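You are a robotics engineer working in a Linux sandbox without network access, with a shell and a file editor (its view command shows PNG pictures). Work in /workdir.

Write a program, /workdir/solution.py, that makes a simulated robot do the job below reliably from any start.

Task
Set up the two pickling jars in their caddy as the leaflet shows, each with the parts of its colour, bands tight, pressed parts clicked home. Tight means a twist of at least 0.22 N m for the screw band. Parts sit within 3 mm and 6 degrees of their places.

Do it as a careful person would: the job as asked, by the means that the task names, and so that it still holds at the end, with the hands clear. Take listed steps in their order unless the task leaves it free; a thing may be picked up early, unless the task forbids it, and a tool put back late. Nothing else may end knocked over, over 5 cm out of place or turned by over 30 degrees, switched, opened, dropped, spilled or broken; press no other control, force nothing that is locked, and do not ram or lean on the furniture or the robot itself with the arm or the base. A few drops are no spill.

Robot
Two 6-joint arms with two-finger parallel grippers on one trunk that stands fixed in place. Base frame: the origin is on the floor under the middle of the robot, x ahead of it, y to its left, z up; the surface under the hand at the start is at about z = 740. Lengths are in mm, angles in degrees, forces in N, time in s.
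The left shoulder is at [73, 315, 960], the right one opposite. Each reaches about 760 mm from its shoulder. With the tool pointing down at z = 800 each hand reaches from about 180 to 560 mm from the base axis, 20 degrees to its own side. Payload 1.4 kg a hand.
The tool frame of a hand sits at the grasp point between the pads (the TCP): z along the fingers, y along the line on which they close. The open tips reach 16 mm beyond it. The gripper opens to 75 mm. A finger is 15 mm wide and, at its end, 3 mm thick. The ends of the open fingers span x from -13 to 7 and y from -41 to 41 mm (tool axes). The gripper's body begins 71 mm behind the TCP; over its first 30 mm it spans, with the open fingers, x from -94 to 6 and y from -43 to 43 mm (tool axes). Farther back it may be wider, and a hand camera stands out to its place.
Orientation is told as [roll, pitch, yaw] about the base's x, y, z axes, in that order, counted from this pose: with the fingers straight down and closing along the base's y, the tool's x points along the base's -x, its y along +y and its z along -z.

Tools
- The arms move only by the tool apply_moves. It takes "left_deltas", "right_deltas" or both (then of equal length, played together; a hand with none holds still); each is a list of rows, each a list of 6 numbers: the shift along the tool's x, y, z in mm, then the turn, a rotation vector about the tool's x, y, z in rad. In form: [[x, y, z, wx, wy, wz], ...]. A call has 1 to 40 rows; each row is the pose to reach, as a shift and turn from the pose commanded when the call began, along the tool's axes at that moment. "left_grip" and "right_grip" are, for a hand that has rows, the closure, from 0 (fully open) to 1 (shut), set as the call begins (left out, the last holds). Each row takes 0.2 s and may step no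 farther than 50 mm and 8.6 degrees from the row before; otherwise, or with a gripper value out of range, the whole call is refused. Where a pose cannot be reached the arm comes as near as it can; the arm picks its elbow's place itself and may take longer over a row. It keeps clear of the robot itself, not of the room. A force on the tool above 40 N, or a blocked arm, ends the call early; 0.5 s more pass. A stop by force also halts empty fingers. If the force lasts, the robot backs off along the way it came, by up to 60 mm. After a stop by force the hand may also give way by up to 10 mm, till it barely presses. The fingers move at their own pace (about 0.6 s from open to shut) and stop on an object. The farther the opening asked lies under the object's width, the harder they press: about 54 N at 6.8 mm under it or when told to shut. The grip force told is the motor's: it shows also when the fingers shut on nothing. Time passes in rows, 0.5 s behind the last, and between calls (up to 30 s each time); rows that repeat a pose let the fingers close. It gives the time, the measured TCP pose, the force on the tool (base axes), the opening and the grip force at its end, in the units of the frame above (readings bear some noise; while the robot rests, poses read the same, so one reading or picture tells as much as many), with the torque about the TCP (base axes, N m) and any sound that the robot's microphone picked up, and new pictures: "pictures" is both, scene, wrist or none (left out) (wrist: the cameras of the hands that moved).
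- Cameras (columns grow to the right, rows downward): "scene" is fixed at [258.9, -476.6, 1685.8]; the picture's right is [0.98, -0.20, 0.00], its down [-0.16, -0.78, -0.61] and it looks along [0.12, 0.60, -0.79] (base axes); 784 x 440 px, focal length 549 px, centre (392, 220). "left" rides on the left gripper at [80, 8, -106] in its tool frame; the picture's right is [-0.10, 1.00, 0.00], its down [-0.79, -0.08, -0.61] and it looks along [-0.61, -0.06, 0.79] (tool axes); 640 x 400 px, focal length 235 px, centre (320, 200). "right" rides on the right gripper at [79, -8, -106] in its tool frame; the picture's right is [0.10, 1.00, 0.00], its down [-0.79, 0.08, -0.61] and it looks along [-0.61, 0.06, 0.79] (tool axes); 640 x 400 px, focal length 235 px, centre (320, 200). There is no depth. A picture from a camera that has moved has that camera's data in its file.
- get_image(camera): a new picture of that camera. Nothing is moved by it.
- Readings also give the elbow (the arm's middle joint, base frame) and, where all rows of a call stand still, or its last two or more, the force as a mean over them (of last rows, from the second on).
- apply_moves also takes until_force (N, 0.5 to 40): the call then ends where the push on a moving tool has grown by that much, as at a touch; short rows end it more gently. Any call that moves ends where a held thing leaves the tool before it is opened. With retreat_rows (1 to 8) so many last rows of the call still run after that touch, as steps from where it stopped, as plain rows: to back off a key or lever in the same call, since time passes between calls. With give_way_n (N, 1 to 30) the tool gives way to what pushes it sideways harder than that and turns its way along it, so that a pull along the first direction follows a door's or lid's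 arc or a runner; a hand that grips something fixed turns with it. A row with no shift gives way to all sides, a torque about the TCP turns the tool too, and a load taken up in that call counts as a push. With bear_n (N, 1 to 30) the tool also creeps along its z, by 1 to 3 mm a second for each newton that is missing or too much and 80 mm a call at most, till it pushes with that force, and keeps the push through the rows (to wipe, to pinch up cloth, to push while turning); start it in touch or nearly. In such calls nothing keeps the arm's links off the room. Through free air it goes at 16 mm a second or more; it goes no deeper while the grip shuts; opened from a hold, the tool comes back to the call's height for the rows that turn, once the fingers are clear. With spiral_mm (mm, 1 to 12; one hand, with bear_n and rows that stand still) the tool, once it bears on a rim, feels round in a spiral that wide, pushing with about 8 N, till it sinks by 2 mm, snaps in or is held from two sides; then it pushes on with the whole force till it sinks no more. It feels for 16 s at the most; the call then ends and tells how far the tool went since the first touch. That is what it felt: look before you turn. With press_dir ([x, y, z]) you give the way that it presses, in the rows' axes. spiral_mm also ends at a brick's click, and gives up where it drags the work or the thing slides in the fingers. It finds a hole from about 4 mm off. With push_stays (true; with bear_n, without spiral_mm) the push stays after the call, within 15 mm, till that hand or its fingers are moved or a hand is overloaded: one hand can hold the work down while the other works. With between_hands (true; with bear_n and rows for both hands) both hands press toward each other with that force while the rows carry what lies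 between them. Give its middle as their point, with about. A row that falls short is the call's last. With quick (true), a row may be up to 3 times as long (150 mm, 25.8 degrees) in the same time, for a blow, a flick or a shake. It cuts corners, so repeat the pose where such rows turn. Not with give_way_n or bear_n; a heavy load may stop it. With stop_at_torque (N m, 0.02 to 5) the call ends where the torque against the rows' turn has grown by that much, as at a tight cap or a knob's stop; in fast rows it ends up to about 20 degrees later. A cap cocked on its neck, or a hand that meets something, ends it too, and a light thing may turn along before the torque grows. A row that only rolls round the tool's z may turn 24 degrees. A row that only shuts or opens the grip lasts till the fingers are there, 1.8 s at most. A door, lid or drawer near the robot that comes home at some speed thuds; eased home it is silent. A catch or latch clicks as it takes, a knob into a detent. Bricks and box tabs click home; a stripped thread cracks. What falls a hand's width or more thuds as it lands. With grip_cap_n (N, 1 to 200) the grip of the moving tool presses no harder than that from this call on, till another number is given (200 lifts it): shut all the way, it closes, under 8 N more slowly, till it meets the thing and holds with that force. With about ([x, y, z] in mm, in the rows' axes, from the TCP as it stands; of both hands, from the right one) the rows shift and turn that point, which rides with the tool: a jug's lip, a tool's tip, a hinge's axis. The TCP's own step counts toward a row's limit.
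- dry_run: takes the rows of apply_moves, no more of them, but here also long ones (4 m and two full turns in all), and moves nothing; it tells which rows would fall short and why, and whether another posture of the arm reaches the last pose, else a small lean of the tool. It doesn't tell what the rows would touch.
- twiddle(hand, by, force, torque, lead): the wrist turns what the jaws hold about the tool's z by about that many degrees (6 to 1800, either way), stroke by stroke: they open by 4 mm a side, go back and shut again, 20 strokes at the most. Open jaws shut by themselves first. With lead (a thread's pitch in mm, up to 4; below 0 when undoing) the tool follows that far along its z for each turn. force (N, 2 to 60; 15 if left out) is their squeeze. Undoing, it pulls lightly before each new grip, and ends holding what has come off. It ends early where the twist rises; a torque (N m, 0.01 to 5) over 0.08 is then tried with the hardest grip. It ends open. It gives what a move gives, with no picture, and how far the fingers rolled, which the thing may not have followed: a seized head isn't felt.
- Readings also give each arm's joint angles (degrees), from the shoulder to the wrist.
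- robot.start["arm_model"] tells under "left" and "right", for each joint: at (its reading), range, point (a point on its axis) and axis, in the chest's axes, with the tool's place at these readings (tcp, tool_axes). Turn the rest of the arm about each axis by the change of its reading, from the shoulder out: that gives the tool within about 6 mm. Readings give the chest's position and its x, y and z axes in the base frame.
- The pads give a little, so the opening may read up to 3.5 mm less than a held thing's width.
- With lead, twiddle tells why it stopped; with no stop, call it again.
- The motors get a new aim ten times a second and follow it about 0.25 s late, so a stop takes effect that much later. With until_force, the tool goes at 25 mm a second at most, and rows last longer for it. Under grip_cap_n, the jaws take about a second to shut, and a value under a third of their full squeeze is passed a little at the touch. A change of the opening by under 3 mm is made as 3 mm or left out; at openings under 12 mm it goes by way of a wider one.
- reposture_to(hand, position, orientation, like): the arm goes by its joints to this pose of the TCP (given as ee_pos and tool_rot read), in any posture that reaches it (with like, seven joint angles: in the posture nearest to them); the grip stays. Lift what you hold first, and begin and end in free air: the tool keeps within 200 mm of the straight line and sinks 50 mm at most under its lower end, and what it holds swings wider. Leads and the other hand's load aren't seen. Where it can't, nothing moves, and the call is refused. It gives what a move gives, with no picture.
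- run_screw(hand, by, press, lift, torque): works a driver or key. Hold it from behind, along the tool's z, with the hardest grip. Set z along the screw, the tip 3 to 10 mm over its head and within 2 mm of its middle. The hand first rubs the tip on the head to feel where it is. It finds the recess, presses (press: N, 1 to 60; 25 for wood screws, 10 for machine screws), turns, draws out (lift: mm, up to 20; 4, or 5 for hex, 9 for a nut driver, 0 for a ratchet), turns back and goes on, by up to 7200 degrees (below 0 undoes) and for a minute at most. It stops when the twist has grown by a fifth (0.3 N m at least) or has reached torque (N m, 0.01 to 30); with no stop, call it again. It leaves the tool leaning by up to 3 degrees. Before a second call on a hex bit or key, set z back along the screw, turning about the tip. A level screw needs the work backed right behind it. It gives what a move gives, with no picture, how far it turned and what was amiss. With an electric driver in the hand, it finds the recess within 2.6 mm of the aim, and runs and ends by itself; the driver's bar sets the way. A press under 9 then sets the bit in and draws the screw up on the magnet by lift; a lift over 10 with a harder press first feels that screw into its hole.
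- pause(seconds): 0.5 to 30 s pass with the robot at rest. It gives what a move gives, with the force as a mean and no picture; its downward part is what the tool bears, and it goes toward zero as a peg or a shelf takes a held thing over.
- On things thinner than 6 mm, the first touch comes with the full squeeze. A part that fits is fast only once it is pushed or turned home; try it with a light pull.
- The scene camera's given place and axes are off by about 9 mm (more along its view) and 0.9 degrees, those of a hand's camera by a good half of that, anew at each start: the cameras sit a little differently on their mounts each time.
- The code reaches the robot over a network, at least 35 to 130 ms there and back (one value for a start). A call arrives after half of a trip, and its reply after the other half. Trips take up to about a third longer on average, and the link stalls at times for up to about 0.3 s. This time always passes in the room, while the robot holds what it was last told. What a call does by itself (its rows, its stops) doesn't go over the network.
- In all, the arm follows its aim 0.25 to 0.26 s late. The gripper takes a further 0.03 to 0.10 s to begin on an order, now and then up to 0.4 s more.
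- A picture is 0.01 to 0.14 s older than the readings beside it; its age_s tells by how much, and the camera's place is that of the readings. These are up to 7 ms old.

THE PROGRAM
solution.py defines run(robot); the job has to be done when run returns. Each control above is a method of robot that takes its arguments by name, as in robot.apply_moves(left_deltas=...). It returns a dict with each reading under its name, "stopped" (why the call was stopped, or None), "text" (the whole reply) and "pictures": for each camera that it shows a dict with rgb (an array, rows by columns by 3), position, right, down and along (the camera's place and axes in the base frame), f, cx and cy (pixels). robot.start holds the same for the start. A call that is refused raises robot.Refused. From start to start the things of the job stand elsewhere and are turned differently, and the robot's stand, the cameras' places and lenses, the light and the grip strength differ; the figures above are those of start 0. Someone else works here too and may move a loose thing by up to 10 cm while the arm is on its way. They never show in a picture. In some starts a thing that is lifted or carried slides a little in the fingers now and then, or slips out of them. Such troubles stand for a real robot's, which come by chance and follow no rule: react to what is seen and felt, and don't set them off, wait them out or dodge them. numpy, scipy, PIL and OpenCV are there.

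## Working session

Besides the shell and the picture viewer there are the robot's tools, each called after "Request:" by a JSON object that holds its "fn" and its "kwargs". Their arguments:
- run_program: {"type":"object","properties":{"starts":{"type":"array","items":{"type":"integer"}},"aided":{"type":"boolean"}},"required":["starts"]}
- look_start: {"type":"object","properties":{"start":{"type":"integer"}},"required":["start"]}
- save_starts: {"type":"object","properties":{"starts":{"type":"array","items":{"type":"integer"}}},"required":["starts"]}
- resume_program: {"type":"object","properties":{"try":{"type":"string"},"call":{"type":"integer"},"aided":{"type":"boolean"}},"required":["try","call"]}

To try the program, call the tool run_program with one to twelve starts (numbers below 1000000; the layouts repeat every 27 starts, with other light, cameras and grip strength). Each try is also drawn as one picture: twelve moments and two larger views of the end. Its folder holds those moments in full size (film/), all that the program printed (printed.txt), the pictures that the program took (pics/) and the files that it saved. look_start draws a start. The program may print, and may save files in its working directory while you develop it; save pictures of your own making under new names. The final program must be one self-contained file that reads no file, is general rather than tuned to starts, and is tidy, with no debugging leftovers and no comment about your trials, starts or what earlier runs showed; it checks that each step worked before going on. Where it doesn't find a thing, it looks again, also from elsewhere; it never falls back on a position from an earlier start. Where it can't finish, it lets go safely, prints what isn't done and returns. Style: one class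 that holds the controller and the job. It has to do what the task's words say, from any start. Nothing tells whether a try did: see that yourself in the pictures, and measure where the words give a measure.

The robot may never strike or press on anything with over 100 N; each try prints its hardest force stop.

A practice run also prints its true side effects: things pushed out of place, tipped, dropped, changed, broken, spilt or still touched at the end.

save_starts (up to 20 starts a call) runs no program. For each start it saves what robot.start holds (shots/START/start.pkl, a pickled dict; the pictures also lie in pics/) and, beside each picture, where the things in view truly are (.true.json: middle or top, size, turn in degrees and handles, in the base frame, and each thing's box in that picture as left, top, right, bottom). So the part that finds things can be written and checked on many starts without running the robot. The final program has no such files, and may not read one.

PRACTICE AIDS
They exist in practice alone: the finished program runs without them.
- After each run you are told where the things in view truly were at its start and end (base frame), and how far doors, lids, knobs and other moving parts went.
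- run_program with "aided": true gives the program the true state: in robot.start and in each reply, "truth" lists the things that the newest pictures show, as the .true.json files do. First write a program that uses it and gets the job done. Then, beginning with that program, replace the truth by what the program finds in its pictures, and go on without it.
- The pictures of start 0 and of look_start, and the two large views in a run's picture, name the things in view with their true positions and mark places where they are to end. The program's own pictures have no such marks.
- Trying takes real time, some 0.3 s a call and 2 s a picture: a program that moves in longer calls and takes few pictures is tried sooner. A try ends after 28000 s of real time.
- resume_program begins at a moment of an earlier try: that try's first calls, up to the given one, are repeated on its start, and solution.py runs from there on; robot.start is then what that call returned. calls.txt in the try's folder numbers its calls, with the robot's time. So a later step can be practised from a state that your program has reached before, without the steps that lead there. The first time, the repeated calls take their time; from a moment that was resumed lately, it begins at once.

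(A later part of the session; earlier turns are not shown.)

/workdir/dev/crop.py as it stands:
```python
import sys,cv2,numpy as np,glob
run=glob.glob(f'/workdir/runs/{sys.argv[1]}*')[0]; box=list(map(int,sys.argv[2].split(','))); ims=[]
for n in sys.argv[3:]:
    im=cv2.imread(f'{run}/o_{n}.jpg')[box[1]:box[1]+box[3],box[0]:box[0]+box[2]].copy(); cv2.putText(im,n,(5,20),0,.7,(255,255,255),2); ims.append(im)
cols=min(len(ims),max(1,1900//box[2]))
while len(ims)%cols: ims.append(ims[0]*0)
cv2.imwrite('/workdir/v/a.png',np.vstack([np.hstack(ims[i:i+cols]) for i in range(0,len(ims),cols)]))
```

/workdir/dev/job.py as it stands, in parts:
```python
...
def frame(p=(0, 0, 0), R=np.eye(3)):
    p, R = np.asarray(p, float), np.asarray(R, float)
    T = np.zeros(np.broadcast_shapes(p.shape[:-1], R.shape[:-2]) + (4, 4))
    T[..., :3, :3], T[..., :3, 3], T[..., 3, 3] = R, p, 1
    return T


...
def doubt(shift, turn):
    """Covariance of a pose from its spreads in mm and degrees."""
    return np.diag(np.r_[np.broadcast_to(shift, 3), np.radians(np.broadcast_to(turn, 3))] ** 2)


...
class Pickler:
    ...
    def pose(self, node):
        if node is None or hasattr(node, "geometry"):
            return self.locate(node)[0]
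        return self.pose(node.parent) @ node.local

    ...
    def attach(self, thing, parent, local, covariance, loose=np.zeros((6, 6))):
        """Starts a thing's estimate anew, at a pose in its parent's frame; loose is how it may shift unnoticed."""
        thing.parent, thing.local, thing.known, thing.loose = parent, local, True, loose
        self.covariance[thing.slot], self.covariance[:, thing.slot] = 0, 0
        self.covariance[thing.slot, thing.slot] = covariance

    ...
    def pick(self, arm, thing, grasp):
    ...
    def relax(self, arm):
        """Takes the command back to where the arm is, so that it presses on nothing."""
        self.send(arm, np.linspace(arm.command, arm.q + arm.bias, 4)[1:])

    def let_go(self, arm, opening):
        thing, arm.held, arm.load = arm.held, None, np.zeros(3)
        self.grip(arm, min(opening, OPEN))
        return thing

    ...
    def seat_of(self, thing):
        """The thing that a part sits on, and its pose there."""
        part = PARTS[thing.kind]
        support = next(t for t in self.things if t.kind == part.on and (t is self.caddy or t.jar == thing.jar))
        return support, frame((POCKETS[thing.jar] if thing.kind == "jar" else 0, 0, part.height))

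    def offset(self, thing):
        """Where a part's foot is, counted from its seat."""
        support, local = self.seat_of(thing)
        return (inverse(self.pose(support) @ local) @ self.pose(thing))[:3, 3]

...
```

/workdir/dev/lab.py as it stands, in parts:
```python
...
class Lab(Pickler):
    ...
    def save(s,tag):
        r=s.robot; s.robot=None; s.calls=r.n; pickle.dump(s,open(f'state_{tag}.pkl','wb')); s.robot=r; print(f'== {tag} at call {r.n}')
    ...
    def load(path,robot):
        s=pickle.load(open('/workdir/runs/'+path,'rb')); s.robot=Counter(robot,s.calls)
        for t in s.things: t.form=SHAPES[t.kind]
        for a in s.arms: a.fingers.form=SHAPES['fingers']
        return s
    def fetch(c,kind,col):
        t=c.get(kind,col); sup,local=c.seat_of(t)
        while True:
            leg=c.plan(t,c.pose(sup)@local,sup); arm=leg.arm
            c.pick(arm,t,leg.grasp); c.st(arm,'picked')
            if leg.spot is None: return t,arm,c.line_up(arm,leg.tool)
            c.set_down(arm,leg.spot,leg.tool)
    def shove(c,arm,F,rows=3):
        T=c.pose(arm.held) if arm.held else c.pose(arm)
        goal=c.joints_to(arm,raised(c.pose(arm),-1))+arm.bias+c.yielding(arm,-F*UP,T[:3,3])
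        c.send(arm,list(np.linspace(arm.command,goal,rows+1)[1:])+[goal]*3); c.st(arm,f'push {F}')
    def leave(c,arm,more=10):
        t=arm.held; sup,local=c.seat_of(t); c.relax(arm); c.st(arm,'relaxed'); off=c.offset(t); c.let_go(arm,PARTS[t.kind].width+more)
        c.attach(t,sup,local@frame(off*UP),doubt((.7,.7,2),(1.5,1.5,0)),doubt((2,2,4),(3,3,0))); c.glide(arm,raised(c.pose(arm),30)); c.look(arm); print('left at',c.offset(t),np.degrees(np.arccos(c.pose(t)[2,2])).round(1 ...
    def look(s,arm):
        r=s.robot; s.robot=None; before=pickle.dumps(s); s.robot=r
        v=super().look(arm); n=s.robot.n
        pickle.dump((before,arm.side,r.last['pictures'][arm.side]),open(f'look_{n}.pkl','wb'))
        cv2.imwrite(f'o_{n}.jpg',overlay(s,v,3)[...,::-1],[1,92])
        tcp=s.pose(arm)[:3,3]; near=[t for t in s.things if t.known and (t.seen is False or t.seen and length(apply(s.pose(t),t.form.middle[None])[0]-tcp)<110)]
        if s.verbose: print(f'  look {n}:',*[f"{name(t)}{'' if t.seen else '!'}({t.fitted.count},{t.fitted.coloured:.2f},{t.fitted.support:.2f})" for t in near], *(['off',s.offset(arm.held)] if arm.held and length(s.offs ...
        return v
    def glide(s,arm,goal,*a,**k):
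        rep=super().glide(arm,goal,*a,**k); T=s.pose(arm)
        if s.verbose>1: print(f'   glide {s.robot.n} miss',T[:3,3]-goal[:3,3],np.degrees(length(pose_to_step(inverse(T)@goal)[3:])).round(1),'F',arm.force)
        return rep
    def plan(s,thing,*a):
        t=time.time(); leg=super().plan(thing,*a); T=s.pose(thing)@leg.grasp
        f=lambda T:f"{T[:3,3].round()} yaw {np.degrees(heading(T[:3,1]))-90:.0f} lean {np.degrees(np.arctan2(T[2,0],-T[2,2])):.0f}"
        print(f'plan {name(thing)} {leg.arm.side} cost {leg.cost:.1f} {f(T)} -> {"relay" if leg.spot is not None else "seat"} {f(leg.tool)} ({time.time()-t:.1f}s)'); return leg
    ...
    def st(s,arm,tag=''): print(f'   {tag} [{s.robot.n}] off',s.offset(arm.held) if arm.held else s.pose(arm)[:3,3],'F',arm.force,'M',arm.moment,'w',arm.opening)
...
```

View /workdir/v/a.png

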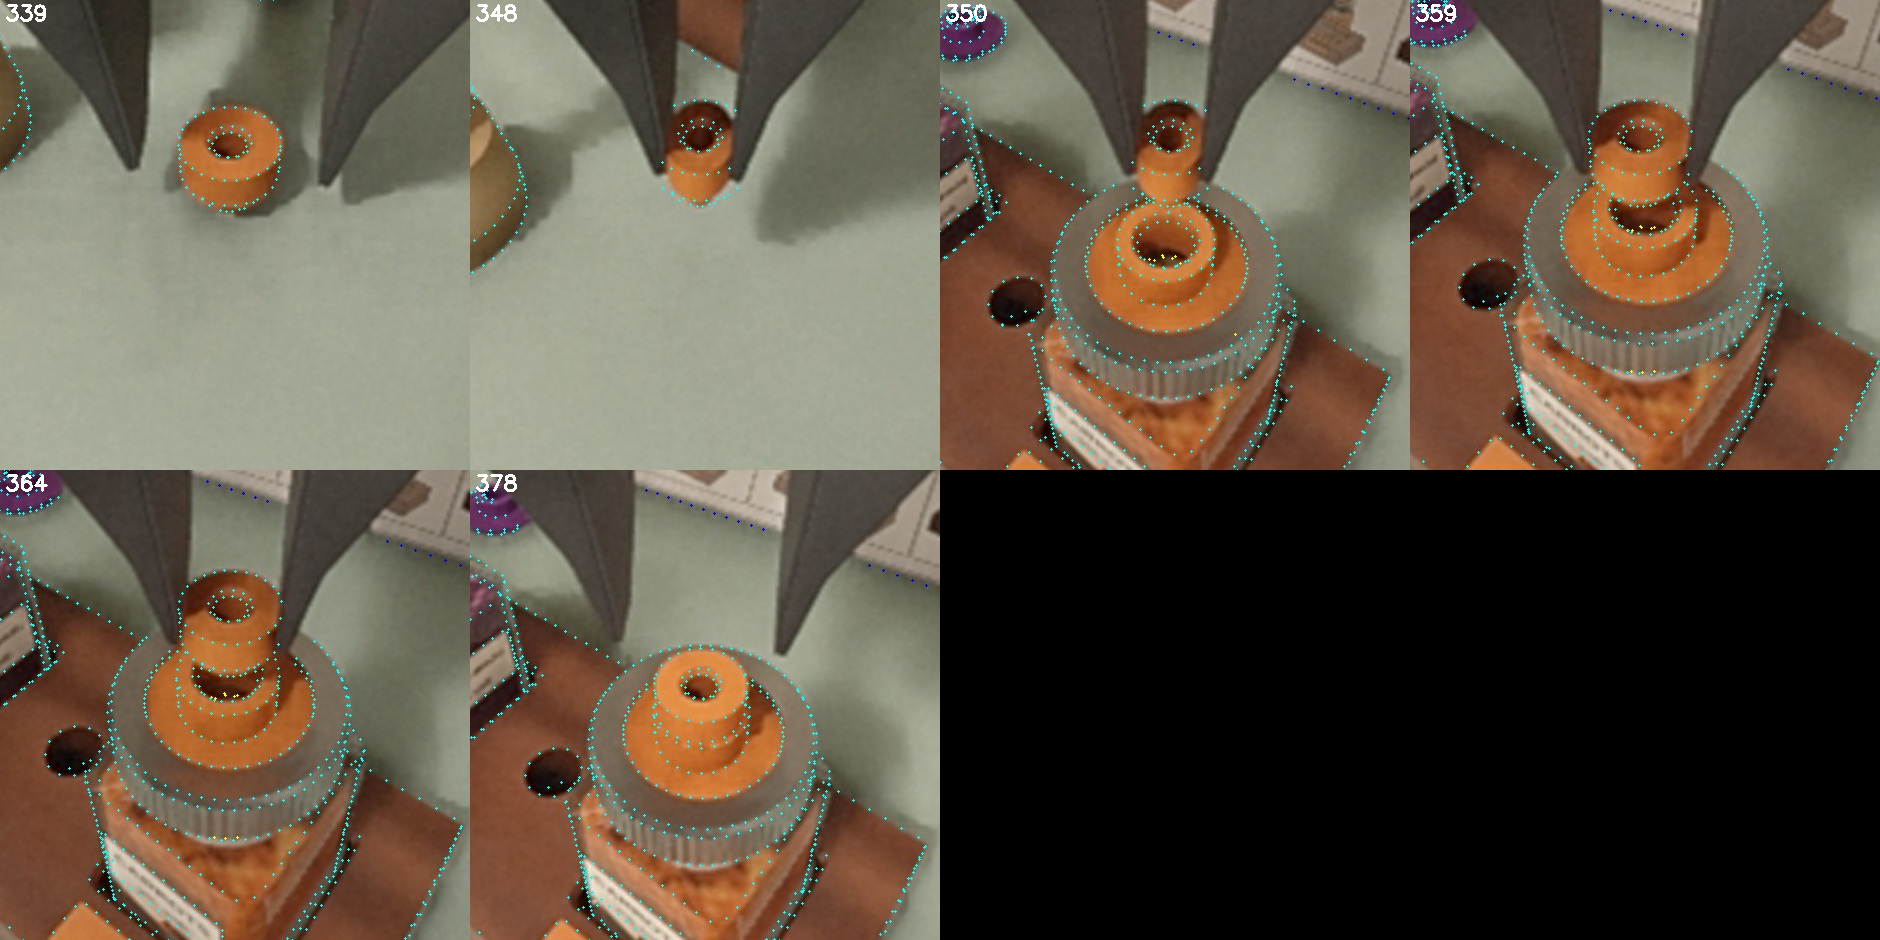

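```bash
cd /workdir; cat > solution.py <<'E'
import sys; sys.path.insert(0,'/workdir/dev')
from lab import *
def run(robot):
    c=Lab.load('015_start4/state_grommet.pkl',robot); c.verbose=1
    PARTS['airlock'].squeeze=30
    t,arm,over=c.fetch('airlock','orange'); c.save('alined')
    print({k:v for k,v in c.robot.last.items() if k not in('pictures','text')})
    for h in (12,9): c.glide(arm,over(h),5); c.st(arm)
    for F in (2,4,7,10,14,18,22):
        c.shove(arm,F)
        if 'heard' in c.robot.last['text']: print({k:v for k,v in c.robot.last.items() if k not in('pictures',)})
    c.leave(arm); c.save('airlock')
E
```

```text
(no output)
```

Request:
{"fn": "resume_program", "kwargs": {"try": "015_start4", "call": 378}}

```text
start 4: the program crashed; ended at 591 s after 29 calls; force stops 0; side effects: kraut orange lock is still touched; picture: runs/016_start4/film.png
truly, at the start (base frame, mm): jar caddy middle [453.0, 7.0, 757.0], turned -83.0 degrees; cabbage jar middle [355.0, 259.0, 791.0], turned 149.0 degrees; pickle weight middle [321.0, -4.0, 754.0], turned 94.0 degrees; purple jar lid middle [553.0, 196.0, 749.0], turned -24.0 degrees; float bell middle [299.0, 186.0, 755.0], turned -77.0 degrees; carrot jar middle [376.0, -298.0, 791.0], turned -129.0 degrees; pickle weight middle [266.0, -205.0, 754.0], turned 3.0 degrees; orange jar lid middle [326.0, 116.0, 749.0], turned 11.0 degrees; float bell middle [577.0, -394.0, 755.0], turned -55.0 degrees; wooden tamper middle [312.0, -113.0, 803.0], turned -87.0 degrees; screw band middle [406.0, 391.0, 747.0], turned -64.0 degrees; purple grommet middle [351.0, 49.0, 748.0], turned -143.0 degrees; purple airlock middle [491.0, 396.0, 756.0], turned -114.0 degrees; purple dust cap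 middle [259.0, 262.0, 747.0], turned 136.0 degrees; screw band middle [271.0, -400.0, 747.0], turned -84.0 degrees; orange grommet middle [357.0, -174.0, 748.0], turned -166.0 degrees
truly, at the end (base frame, mm): jar caddy middle [453.0, 7.0, 757.0], turned -83.0 degrees; cabbage jar middle [444.0, 75.0, 801.0], turned 7.0 degrees; pickle weight middle [321.0, -4.0, 754.0], turned 94.0 degrees; purple jar lid middle [553.0, 196.0, 749.0], turned -24.0 degrees; float bell middle [299.0, 186.0, 755.0], turned -77.0 degrees; carrot jar middle [462.0, -60.0, 801.0], turned -83.0 degrees; pickle weight middle [461.0, -61.0, 837.0], turned -18.0 degrees; orange jar lid middle [461.0, -60.0, 856.0], turned -25.0 degrees; float bell middle [577.0, -394.0, 755.0], turned -55.0 degrees; wooden tamper middle [312.0, -113.0, 803.0], turned -87.0 degrees; screw band middle [406.0, 391.0, 747.0], turned -64.0 degrees; purple grommet middle [351.0, 49.0, 748.0], turned -143.0 degrees; purple airlock middle [491.0, 396.0, 756.0], turned -114.0 degrees; purple dust cap middle [259.0, 262.0, 747.0], turned 136.0 degrees; screw band middle [462.0, -60.0, 849.0], turned -114.0 degrees; orange grommet middle [461.0, -60.0, 866.0], turned -163.0 degrees
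plan o.airlock right cost 4.2 [ 463. -218.  765.] yaw -94 lean 10 -> seat [438. -63. 900.] yaw 51 lean -81 (0.1s)
  look 382: o.airlock(199,0.85,0.66) .block(71,0.99,0.93)
  look 385: o.airlock(240,0.83,0.61) .block(44,0.89,0.80)
   grip [388] 0 30 -> w 30.9 f 30.1
  look 390: o.airlock(228,0.81,0.63) .block(51,0.98,0.90)
   picked [390] off [128.12   5.6  -73.45] F [-0.3 -0.6 -0.7] M [ 0.    0.02 -0.01] w 30.9
  look 393: o.lid(60,0.78,0.51) o.band(170,0.79,0.70) o.grommet(51,0.91,0.77) o.airlock(230,0.77,0.64) off [ 0.99  0.54 34.27]
  look 400: o.weight(108,0.46,0.50) o.lid(25,0.85,0.53) o.band(111,0.85,0.72) o.grommet(58,0.96,0.54) o.airlock(219,0.76,0.68) off [-0.23 -0.76 14.48]
== alined at call 400
{'stopped': None, 'taken': ''}
    [401] off [-0.48  1.06 14.22] F [-0.3  0.1  0.1] M [-0.03 -0.02 -0.02] w 30.9
    [402] off [-0.05  0.48  9.87] F [-0.5  0.7  0.8] M [-0.01  0.04  0.  ] w 30.9
   push 2 [403] off [-0.14  0.39  8.95] F [0.45 0.54 1.18] M [ 0.05 -0.03  0.01] w 30.9
   push 4 [404] off [0.08 0.06 7.97] F [0.86 1.01 2.54] M [ 0.08 -0.1  -0.02] w 30.9
   push 7 [405] off [ 1.77 -3.28 -0.36] F [1.77 2.19 4.33] M [ 0.16 -0.11  0.01] w 30.9
   push 10 [406] off [ 1.76 -4.01 -3.35] F [2.37 2.3  7.49] M [ 0.14 -0.18 -0.01] w 30.9
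   [407] stops so far: 1 | stopped in row 6 (right hand): the arm was blocked; the commanded pose is now the measured one
Traceback (most recent call last):
  File "solution.py", line 10, in run
    c.shove(arm,F)
    ~~~~~~~^^^^^^^
  File "/workdir/dev/lab.py", line 36, in shove
    c.send(arm,list(np.linspace(arm.command,goal,rows+1)[1:])+[goal]*3); c.st(arm,f'push {F}')
    ~~~~~~^^^^^^^^^^^^^^^^^^^^^^^^^^^^^^^^^^^^^^^^^^^^^^^^^^^^^^^^^^^^^
  File "/workdir/dev/job.py", line 1046, in send
    raise Mishap("the arm was stopped: " + reply["stopped"])
job.Mishap: the arm was stopped: stopped in row 6 (right hand): the arm was blocked; the commanded pose is now the measured one
```

```bash
cd /workdir; python dev/crop.py 016 660,450,600,560 382 385 390 393 400; ls runs/016_start4/film runs/016_start4/pics
```

```text
runs/016_start4/film:
00_474s.png
01_474s.png
02_501s.png
03_501s.png
04_528s.png
05_528s.png
06_556s.png
07_556s.png
08_585s.png
09_585s.png
10_591s.png
11_591s.png

runs/016_start4/pics:
427_right.json
427_right.png
431_right.json
431_right.png
434_right.json
434_right.png
440_right.json
440_right.png
443_right.json
443_right.png
450_right.json
450_right.png
```

View /workdir/v/a.png

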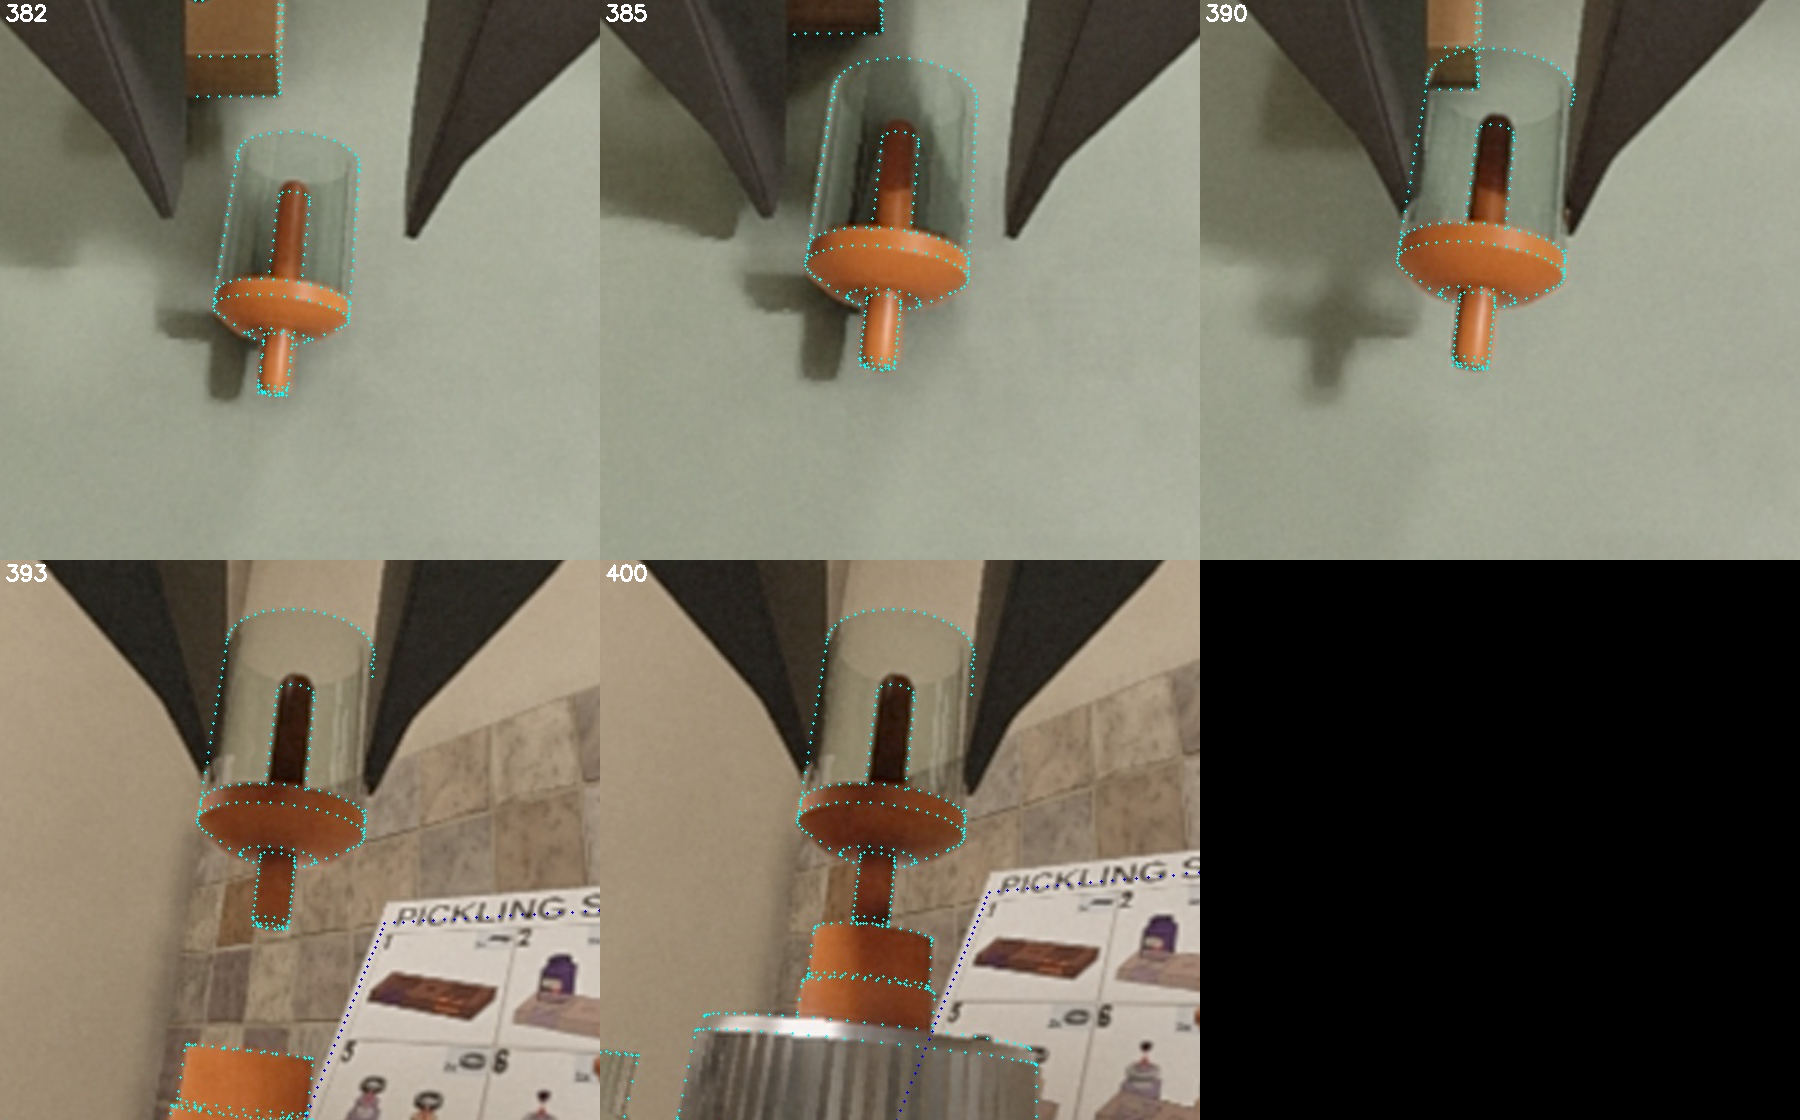

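View /workdir/runs/016_start4/film.png

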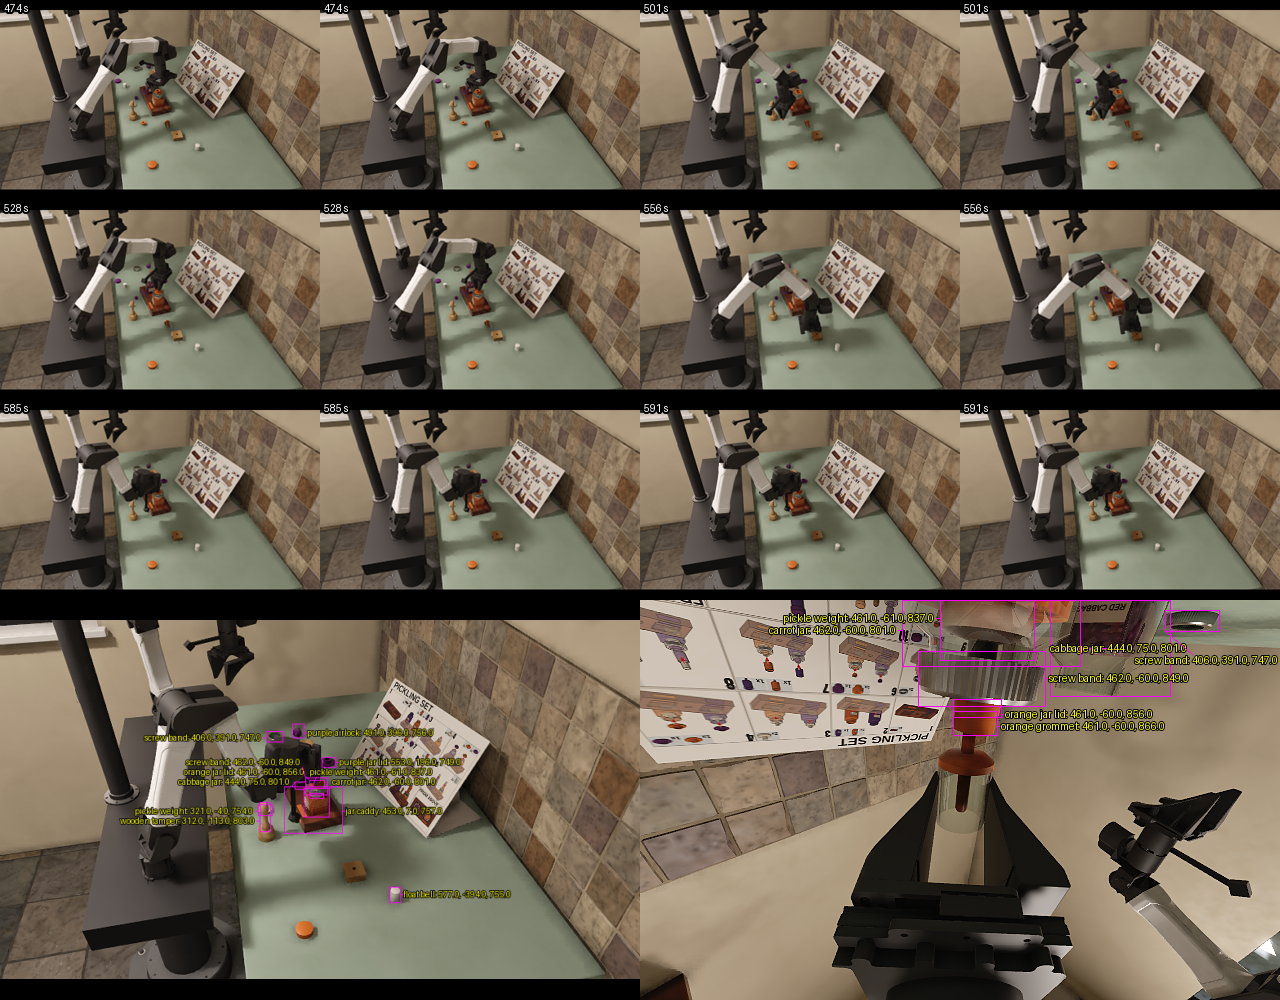

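```bash
cd /workdir; python - <<'E'
import cv2,numpy as np,glob
ims=[]
for f in ['runs/016_start4/pics/443_right.png','runs/016_start4/pics/450_right.png']:
    im=cv2.imread(f); print(im.shape); im=cv2.resize(im[::-1,::-1],None,fx=3,fy=3,interpolation=cv2.INTER_CUBIC)[450:1200,600:1400]; ims.append(im)
cv2.imwrite('v/a.png',np.hstack(ims))
E
cat runs/016_start4/pics/450_right.json; tail -9 runs/016_start4/calls.txt; cat runs/016_start4/pics/443_right.json
```

```text
(400, 640, 3)
(400, 640, 3)
{"position": [383.8, -155.5, 856.2], "right": [-0.7545, 0.6486, -0.0998], "down": [-0.3869, -0.3168, 0.866], "along": [0.53, 0.6921, 0.49], "f": 235.3, "cx": 320.0, "cy": 200.0, "age_s": 0.105}399 579.1 s apply_moves
400 579.2 s get_image
401 580.6 s apply_moves
402 581.9 s apply_moves
403 583.7 s apply_moves
404 585.5 s apply_moves
405 587.3 s apply_moves
406 589.1 s apply_moves
407 591.4 s apply_moves
{"position": [384.5, -156.4, 874.8], "right": [-0.7524, 0.6497, -0.1084], "down": [-0.3973, -0.3164, 0.8614], "along": [0.5254, 0.6911, 0.4962], "f": 235.3, "cx": 320.0, "cy": 200.0, "age_s": 0.109}
```

View /workdir/v/a.png

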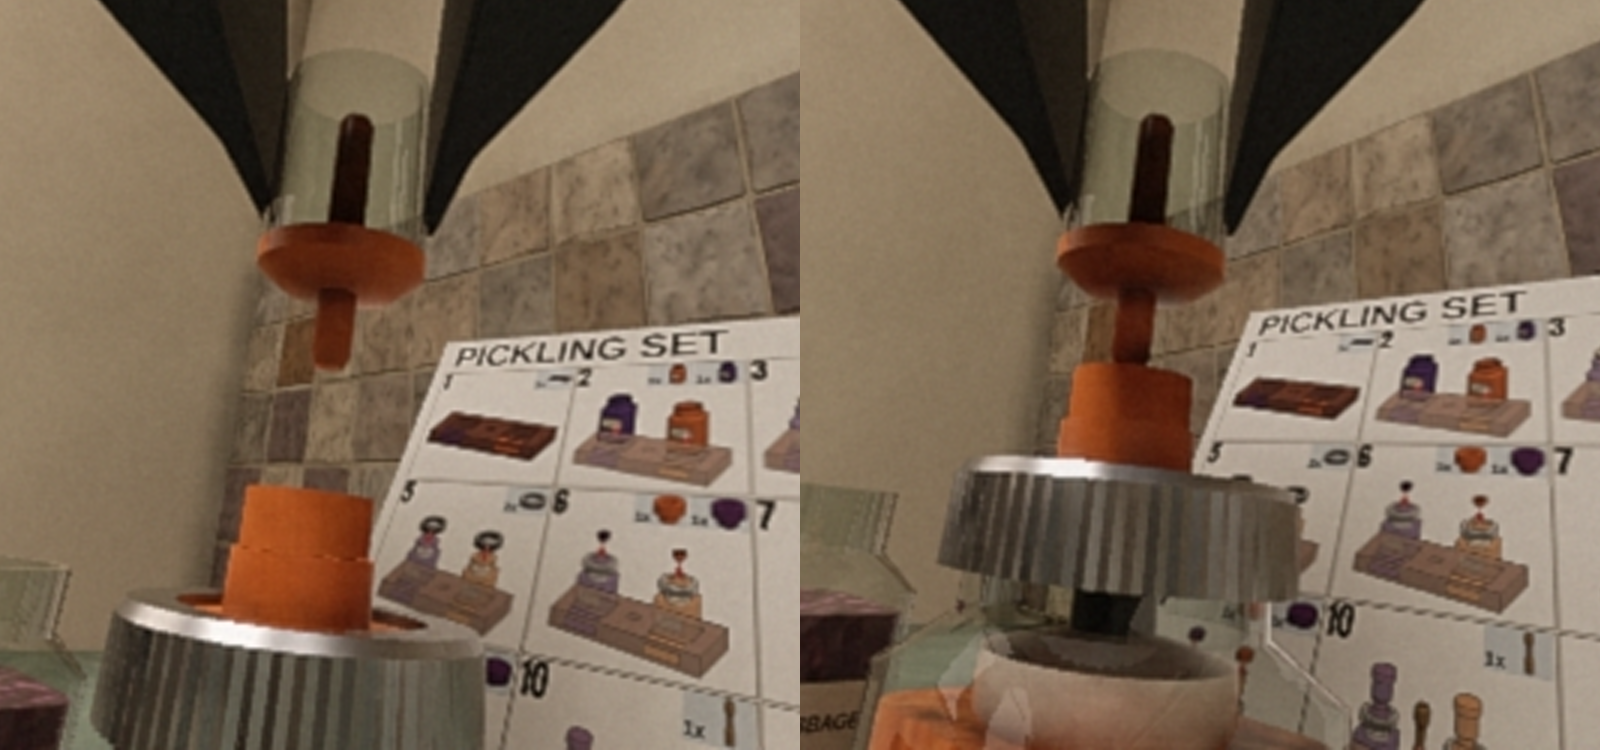

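```bash
cd /workdir; grep -l bear_n runs/*/solution.py; cat > solution.py <<'E'
import sys; sys.path.insert(0,'/workdir/dev')
from lab import *
def run(robot):
    c=Lab.load('016_start4/state_alined.pkl',robot); c.verbose=1
    arm=c.active; t=arm.held; sup,local=c.seat_of(t); planned=c.pose(arm)
    over=lambda h:c.aim(arm,c.pose(sup)@local@frame(h*UP),planned)
    for h in (12,9,7): c.glide(arm,over(h),5); c.st(arm)
    for F in (2,): c.shove(arm,F)
    c.look(arm)
    c.relax(arm); c.look(arm); off=c.offset(t); c.let_go(arm,50)
    c.attach(t,sup,local@frame(off*UP),doubt((.7,.7,2),(3,3,0)),doubt((2,2,4),(5,5,0))); c.look(arm); print('left at',c.offset(t),np.degrees(np.arccos(c.pose(t)[2,2])).round(1))
    c.glide(arm,c.pose(arm)@frame((0,0,-45))); c.look(arm); print('left at',c.offset(t),np.degrees(np.arccos(c.pose(t)[2,2])).round(1))
    c.save('astand')
    PARTS['airlock'].lean=-5; PARTS['airlock'].leeway=15; PARTS['airlock'].floor=36; PARTS['airlock'].depth=-14
    leg=c.plan(t,c.pose(sup)@local,sup); arm=leg.arm
    c.pick(arm,t,leg.grasp); c.save('aheld')
    for F in (2,4,7,10,14,18,22,26,30):
        c.shove(arm,F)
        if 'heard' in c.robot.last['text']: print({k:v for k,v in c.robot.last.items() if k not in('pictures',)})
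    c.leave(arm); c.save('airlock')
E
```

```text
(no output)
```

Request:
{"fn": "resume_program", "kwargs": {"try": "016_start4", "call": 400}}

```text
start 4: the program ran to its end; ended at 638 s after 41 calls; force stops 0; side effects: none; picture: runs/017_start4/film.png
truly, at the start (base frame, mm): jar caddy middle [453.0, 7.0, 757.0], turned -83.0 degrees; cabbage jar middle [355.0, 259.0, 791.0], turned 149.0 degrees; pickle weight middle [321.0, -4.0, 754.0], turned 94.0 degrees; purple jar lid middle [553.0, 196.0, 749.0], turned -24.0 degrees; float bell middle [299.0, 186.0, 755.0], turned -77.0 degrees; carrot jar middle [376.0, -298.0, 791.0], turned -129.0 degrees; pickle weight middle [266.0, -205.0, 754.0], turned 3.0 degrees; orange jar lid middle [326.0, 116.0, 749.0], turned 11.0 degrees; float bell middle [577.0, -394.0, 755.0], turned -55.0 degrees; wooden tamper middle [312.0, -113.0, 803.0], turned -87.0 degrees; screw band middle [406.0, 391.0, 747.0], turned -64.0 degrees; purple grommet middle [351.0, 49.0, 748.0], turned -143.0 degrees; purple airlock middle [491.0, 396.0, 756.0], turned -114.0 degrees; purple dust cap middle [259.0, 262.0, 747.0], turned 136.0 degrees; screw band middle [271.0, -400.0, 747.0], turned -84.0 degrees; orange grommet middle [357.0, -174.0, 748.0], turned -166.0 degrees
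truly, at the end (base frame, mm): jar caddy middle [453.0, 7.0, 757.0], turned -83.0 degrees; cabbage jar middle [444.0, 75.0, 801.0], turned 7.0 degrees; pickle weight middle [321.0, -4.0, 754.0], turned 94.0 degrees; purple jar lid middle [553.0, 196.0, 749.0], turned -24.0 degrees; float bell middle [299.0, 186.0, 755.0], turned -77.0 degrees; carrot jar middle [461.0, -61.0, 801.0], turned -85.0 degrees; pickle weight middle [460.0, -62.0, 837.0], turned -20.0 degrees; orange jar lid middle [461.0, -60.0, 856.0], turned -27.0 degrees; float bell middle [577.0, -394.0, 755.0], turned -55.0 degrees; wooden tamper middle [312.0, -113.0, 803.0], turned -87.0 degrees; screw band middle [406.0, 391.0, 747.0], turned -64.0 degrees; purple grommet middle [351.0, 49.0, 748.0], turned -143.0 degrees; purple airlock middle [491.0, 396.0, 756.0], turned -114.0 degrees; purple dust cap middle [259.0, 262.0, 747.0], turned 136.0 degrees; screw band middle [461.0, -61.0, 849.0], turned -116.0 degrees; orange grommet middle [461.0, -60.0, 866.0], turned -165.0 degrees
99 -1.31 -3.07] F [-1.02 -0.55 13.32] M [ 0.   -0.03  0.01] w 32.1
   [433] heard: snap
   push 18 [433] off [ 1.25 -1.57 -4.21] F [-0.96 -1.09 17.07] M [0.08 0.08 0.  ] w 32.1
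{'stopped': None, 'text': "t: 627.4\nleft_ee_pos: [254.0, 388.6, 990.1]\nleft_tool_rot: [-3.2, -0.9, 31.8]\nleft_ft_force: [0.2, -0.2, 0.2]\nleft_mean force: [-0.02, -0.1, -0.09]\nleft_moment: [0.01, 0.04, 0.01]\nleft_gripper_width: 69.7\nleft_grasp_force: 0.1\nleft_joint angles: [-27.8, -4.3, 0.0, 106.4, 76.8, 86.9, 4.1]\nleft_elbow: [60.0, 299.9, 1223.1]\nright_ee_pos: [459.2, -56.1, 914.8]\nright_tool_rot: [-2.5, -10.5, 36.1]\nright_ft_force: [-1.9, -0.5, 16.7]\nright_mean force: [-0.96, -1.09, 17.07]\nright_moment: [0.08, 0.08, 0.0]\nright_gripper_width: 32.1\nright_grasp_force: 34.7\nright_joint angles: [32.4, 47.7, 0.0, 51.3, 70.4, 91.8, -3.6]\nright_elbow: [241.9, -185.0, 1137.9]\nright joints allow a turn about the tool's z of: [120.0, -110.0]\nchest position: [-0.0, 0.1, 960.0]\nchest axes: [[1.0, 0.0, 0.0003], [0.0, 1.0, 0.0], [-0.0003, 0.0, 1.0]]\nheard: snap", 't': 627.4, 'left_ee_pos': [254.0, 388.6, 990.1], 'left_tool_rot': [-3.2, -0.9, 31.8], 'left_ft_force': [0.2, -0.2, 0.2], 'left_mean force': [-0.02, -0.1, -0.09], 'left_moment': [0.01, 0.04, 0.01], 'left_gripper_width': 69.7, 'left_grasp_force': 0.1, 'left_joint angles': [-27.8, -4.3, 0.0, 106.4, 76.8, 86.9, 4.1], 'left_elbow': [60.0, 299.9, 1223.1], 'right_ee_pos': [459.2, -56.1, 914.8], 'right_tool_rot': [-2.5, -10.5, 36.1], 'right_ft_force': [-1.9, -0.5, 16.7], 'right_mean force': [-0.96, -1.09, 17.07], 'right_moment': [0.08, 0.08, 0.0], 'right_gripper_width': 32.1, 'right_grasp_force': 34.7, 'right_joint angles': [32.4, 47.7, 0.0, 51.3, 70.4, 91.8, -3.6], 'right_elbow': [241.9, -185.0, 1137.9], "right joints allow a turn about the tool's z of": [120.0, -110.0], 'chest position': [-0.0, 0.1, 960.0], 'chest axes': [[1.0, 0.0, 0.0003], [0.0, 1.0, 0.0], [-0.0003, 0.0, 1.0]], 'heard': 'snap'}
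   push 22 [434] off [ 1.3  -2.08 -5.43] F [-0.48 -0.52 21.09] M [ 0.01  0.09 -0.02] w 32.1
   push 26 [435] off [ 1.23 -3.42 -7.43] F [-0.88 -0.34 25.42] M [0.04 0.04 0.02] w 32.1
   push 30 [436] off [  1.69  -4.56 -12.57] F [-1.12 -0.75 27.49] M [ 0.13  0.03 -0.01] w 32.1
   relaxed [437] off [ 0.25 -1.56 -3.19] F [0.7 0.  2.7] M [ 0.09 -0.07  0.04] w 32.1
   grip [439] 43 200 -> w 43.0 f 0.0
  look 441: o.lid(23,1.00,0.61) o.band(150,0.86,0.85) o.airlock(160,0.62,0.72)
left at [ 0.5  -0.51 -1.63] 0.5
== airlock at call 441
```

```bash
cd /workdir; cut -c1-220 runs/017_start4/printed.txt | head -50; python dev/crop.py 017 660,450,600,560 $(ls runs/017_start4/o_*.jpg | sed 's/.*o_//;s/.jpg//' | sort -n | tr '\n' ' ')
```

```text
    [401] off [-0.38  0.4  14.58] F [-0.5  0.   1.6] M [ 0.01  0.02 -0.01] w 30.9
    [402] off [-0.04  0.44  9.89] F [-1.7  0.4  0.2] M [-0.03  0.01 -0.01] w 30.9
    [403] off [-0.16  0.75  9.04] F [-0.1 -0.6  1.8] M [ 0.02 -0.01  0.  ] w 30.9
   push 2 [404] off [0.17 0.48 7.05] F [-0.16  0.87  0.68] M [ 0.04 -0.03  0.01] w 30.9
  look 405: p.jar!(146,0.35,0.44) o.jar(109,0.41,0.60) o.weight(142,0.29,0.49) o.lid(22,0.82,0.58) o.band(144,0.85,0.68) o.grommet(50,0.97,0.61) o.airlock(195,0.69,0.65) off [-0.48  0.89  8.25]
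  look 407: p.jar!(144,0.33,0.42) o.jar(105,0.37,0.57) o.weight(142,0.30,0.49) o.lid(22,0.79,0.57) o.band(144,0.85,0.66) o.grommet(49,0.97,0.59) o.airlock(198,0.68,0.66) off [-0.53  0.91  8.18]
   grip [409] 50 200 -> w 49.8 f 0.0
  look 410: p.jar!(143,0.28,0.43) o.jar(95,0.40,0.54) o.weight!(143,0.29,0.43) o.lid(22,0.69,0.55) o.band(122,0.90,0.70) o.grommet(48,0.84,0.59) o.airlock(177,0.69,0.73)
left at [-1.15  1.12  0.98] 1.0
  look 412: o.weight(97,0.43,0.51) o.lid(21,0.76,0.42) o.band(107,0.87,0.75) o.grommet(46,0.91,0.50) o.airlock(144,0.72,0.68)
left at [-1.32  1.08  0.9 ] 1.5
== astand at call 412
plan o.airlock right cost 0.6 [443. -56. 915.] yaw 36 lean -11 -> seat [442. -57. 915.] yaw 36 lean -11 (0.1s)
  look 416: o.lid(19,1.00,0.53) o.band(146,0.86,0.81) o.airlock(160,0.63,0.69)
  look 419: o.lid(29,1.00,0.48) o.band(165,0.86,0.81) o.airlock(187,0.68,0.72)
   grip [425] 0 40 -> w 32.1 f 34.7
  look 427: o.lid(30,1.00,0.76) o.band(162,0.85,0.84) o.airlock(188,0.68,0.70) off [ 0.92 -1.12  1.11]
== aheld at call 427
   push 2 [428] off [ 0.66 -0.88 -0.42] F [2.12 1.56 3.8 ] M [ 0.01  0.02 -0.02] w 32.1
   push 4 [429] off [ 0.99 -1.11 -1.13] F [-0.16  0.38  3.85] M [-0.01  0.    0.  ] w 32.1
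   push 7 [430] off [ 1.13 -1.35 -1.42] F [-1.62 -1.08  5.56] M [ 0.03 -0.02  0.  ] w 32.1
   push 10 [431] off [ 1.08 -1.46 -2.19] F [-1.42 -1.05  8.51] M [0.   0.01 0.03] w 32.1
   push 14 [432] off [ 0.99 -1.31 -3.07] F [-1.02 -0.55 13.32] M [ 0.   -0.03  0.01] w 32.1
   [433] heard: snap
   push 18 [433] off [ 1.25 -1.57 -4.21] F [-0.96 -1.09 17.07] M [0.08 0.08 0.  ] w 32.1
{'stopped': None, 'text': "t: 627.4\nleft_ee_pos: [254.0, 388.6, 990.1]\nleft_tool_rot: [-3.2, -0.9, 31.8]\nleft_ft_force: [0.2, -0.2, 0.2]\nleft_mean force: [-0.02, -0.1, -0.09]\nleft_moment: [0.01, 0.04, 0.01]\nleft_gr
   push 22 [434] off [ 1.3  -2.08 -5.43] F [-0.48 -0.52 21.09] M [ 0.01  0.09 -0.02] w 32.1
   push 26 [435] off [ 1.23 -3.42 -7.43] F [-0.88 -0.34 25.42] M [0.04 0.04 0.02] w 32.1
   push 30 [436] off [  1.69  -4.56 -12.57] F [-1.12 -0.75 27.49] M [ 0.13  0.03 -0.01] w 32.1
   relaxed [437] off [ 0.25 -1.56 -3.19] F [0.7 0.  2.7] M [ 0.09 -0.07  0.04] w 32.1
   grip [439] 43 200 -> w 43.0 f 0.0
  look 441: o.lid(23,1.00,0.61) o.band(150,0.86,0.85) o.airlock(160,0.62,0.72)
left at [ 0.5  -0.51 -1.63] 0.5
== airlock at call 441
```

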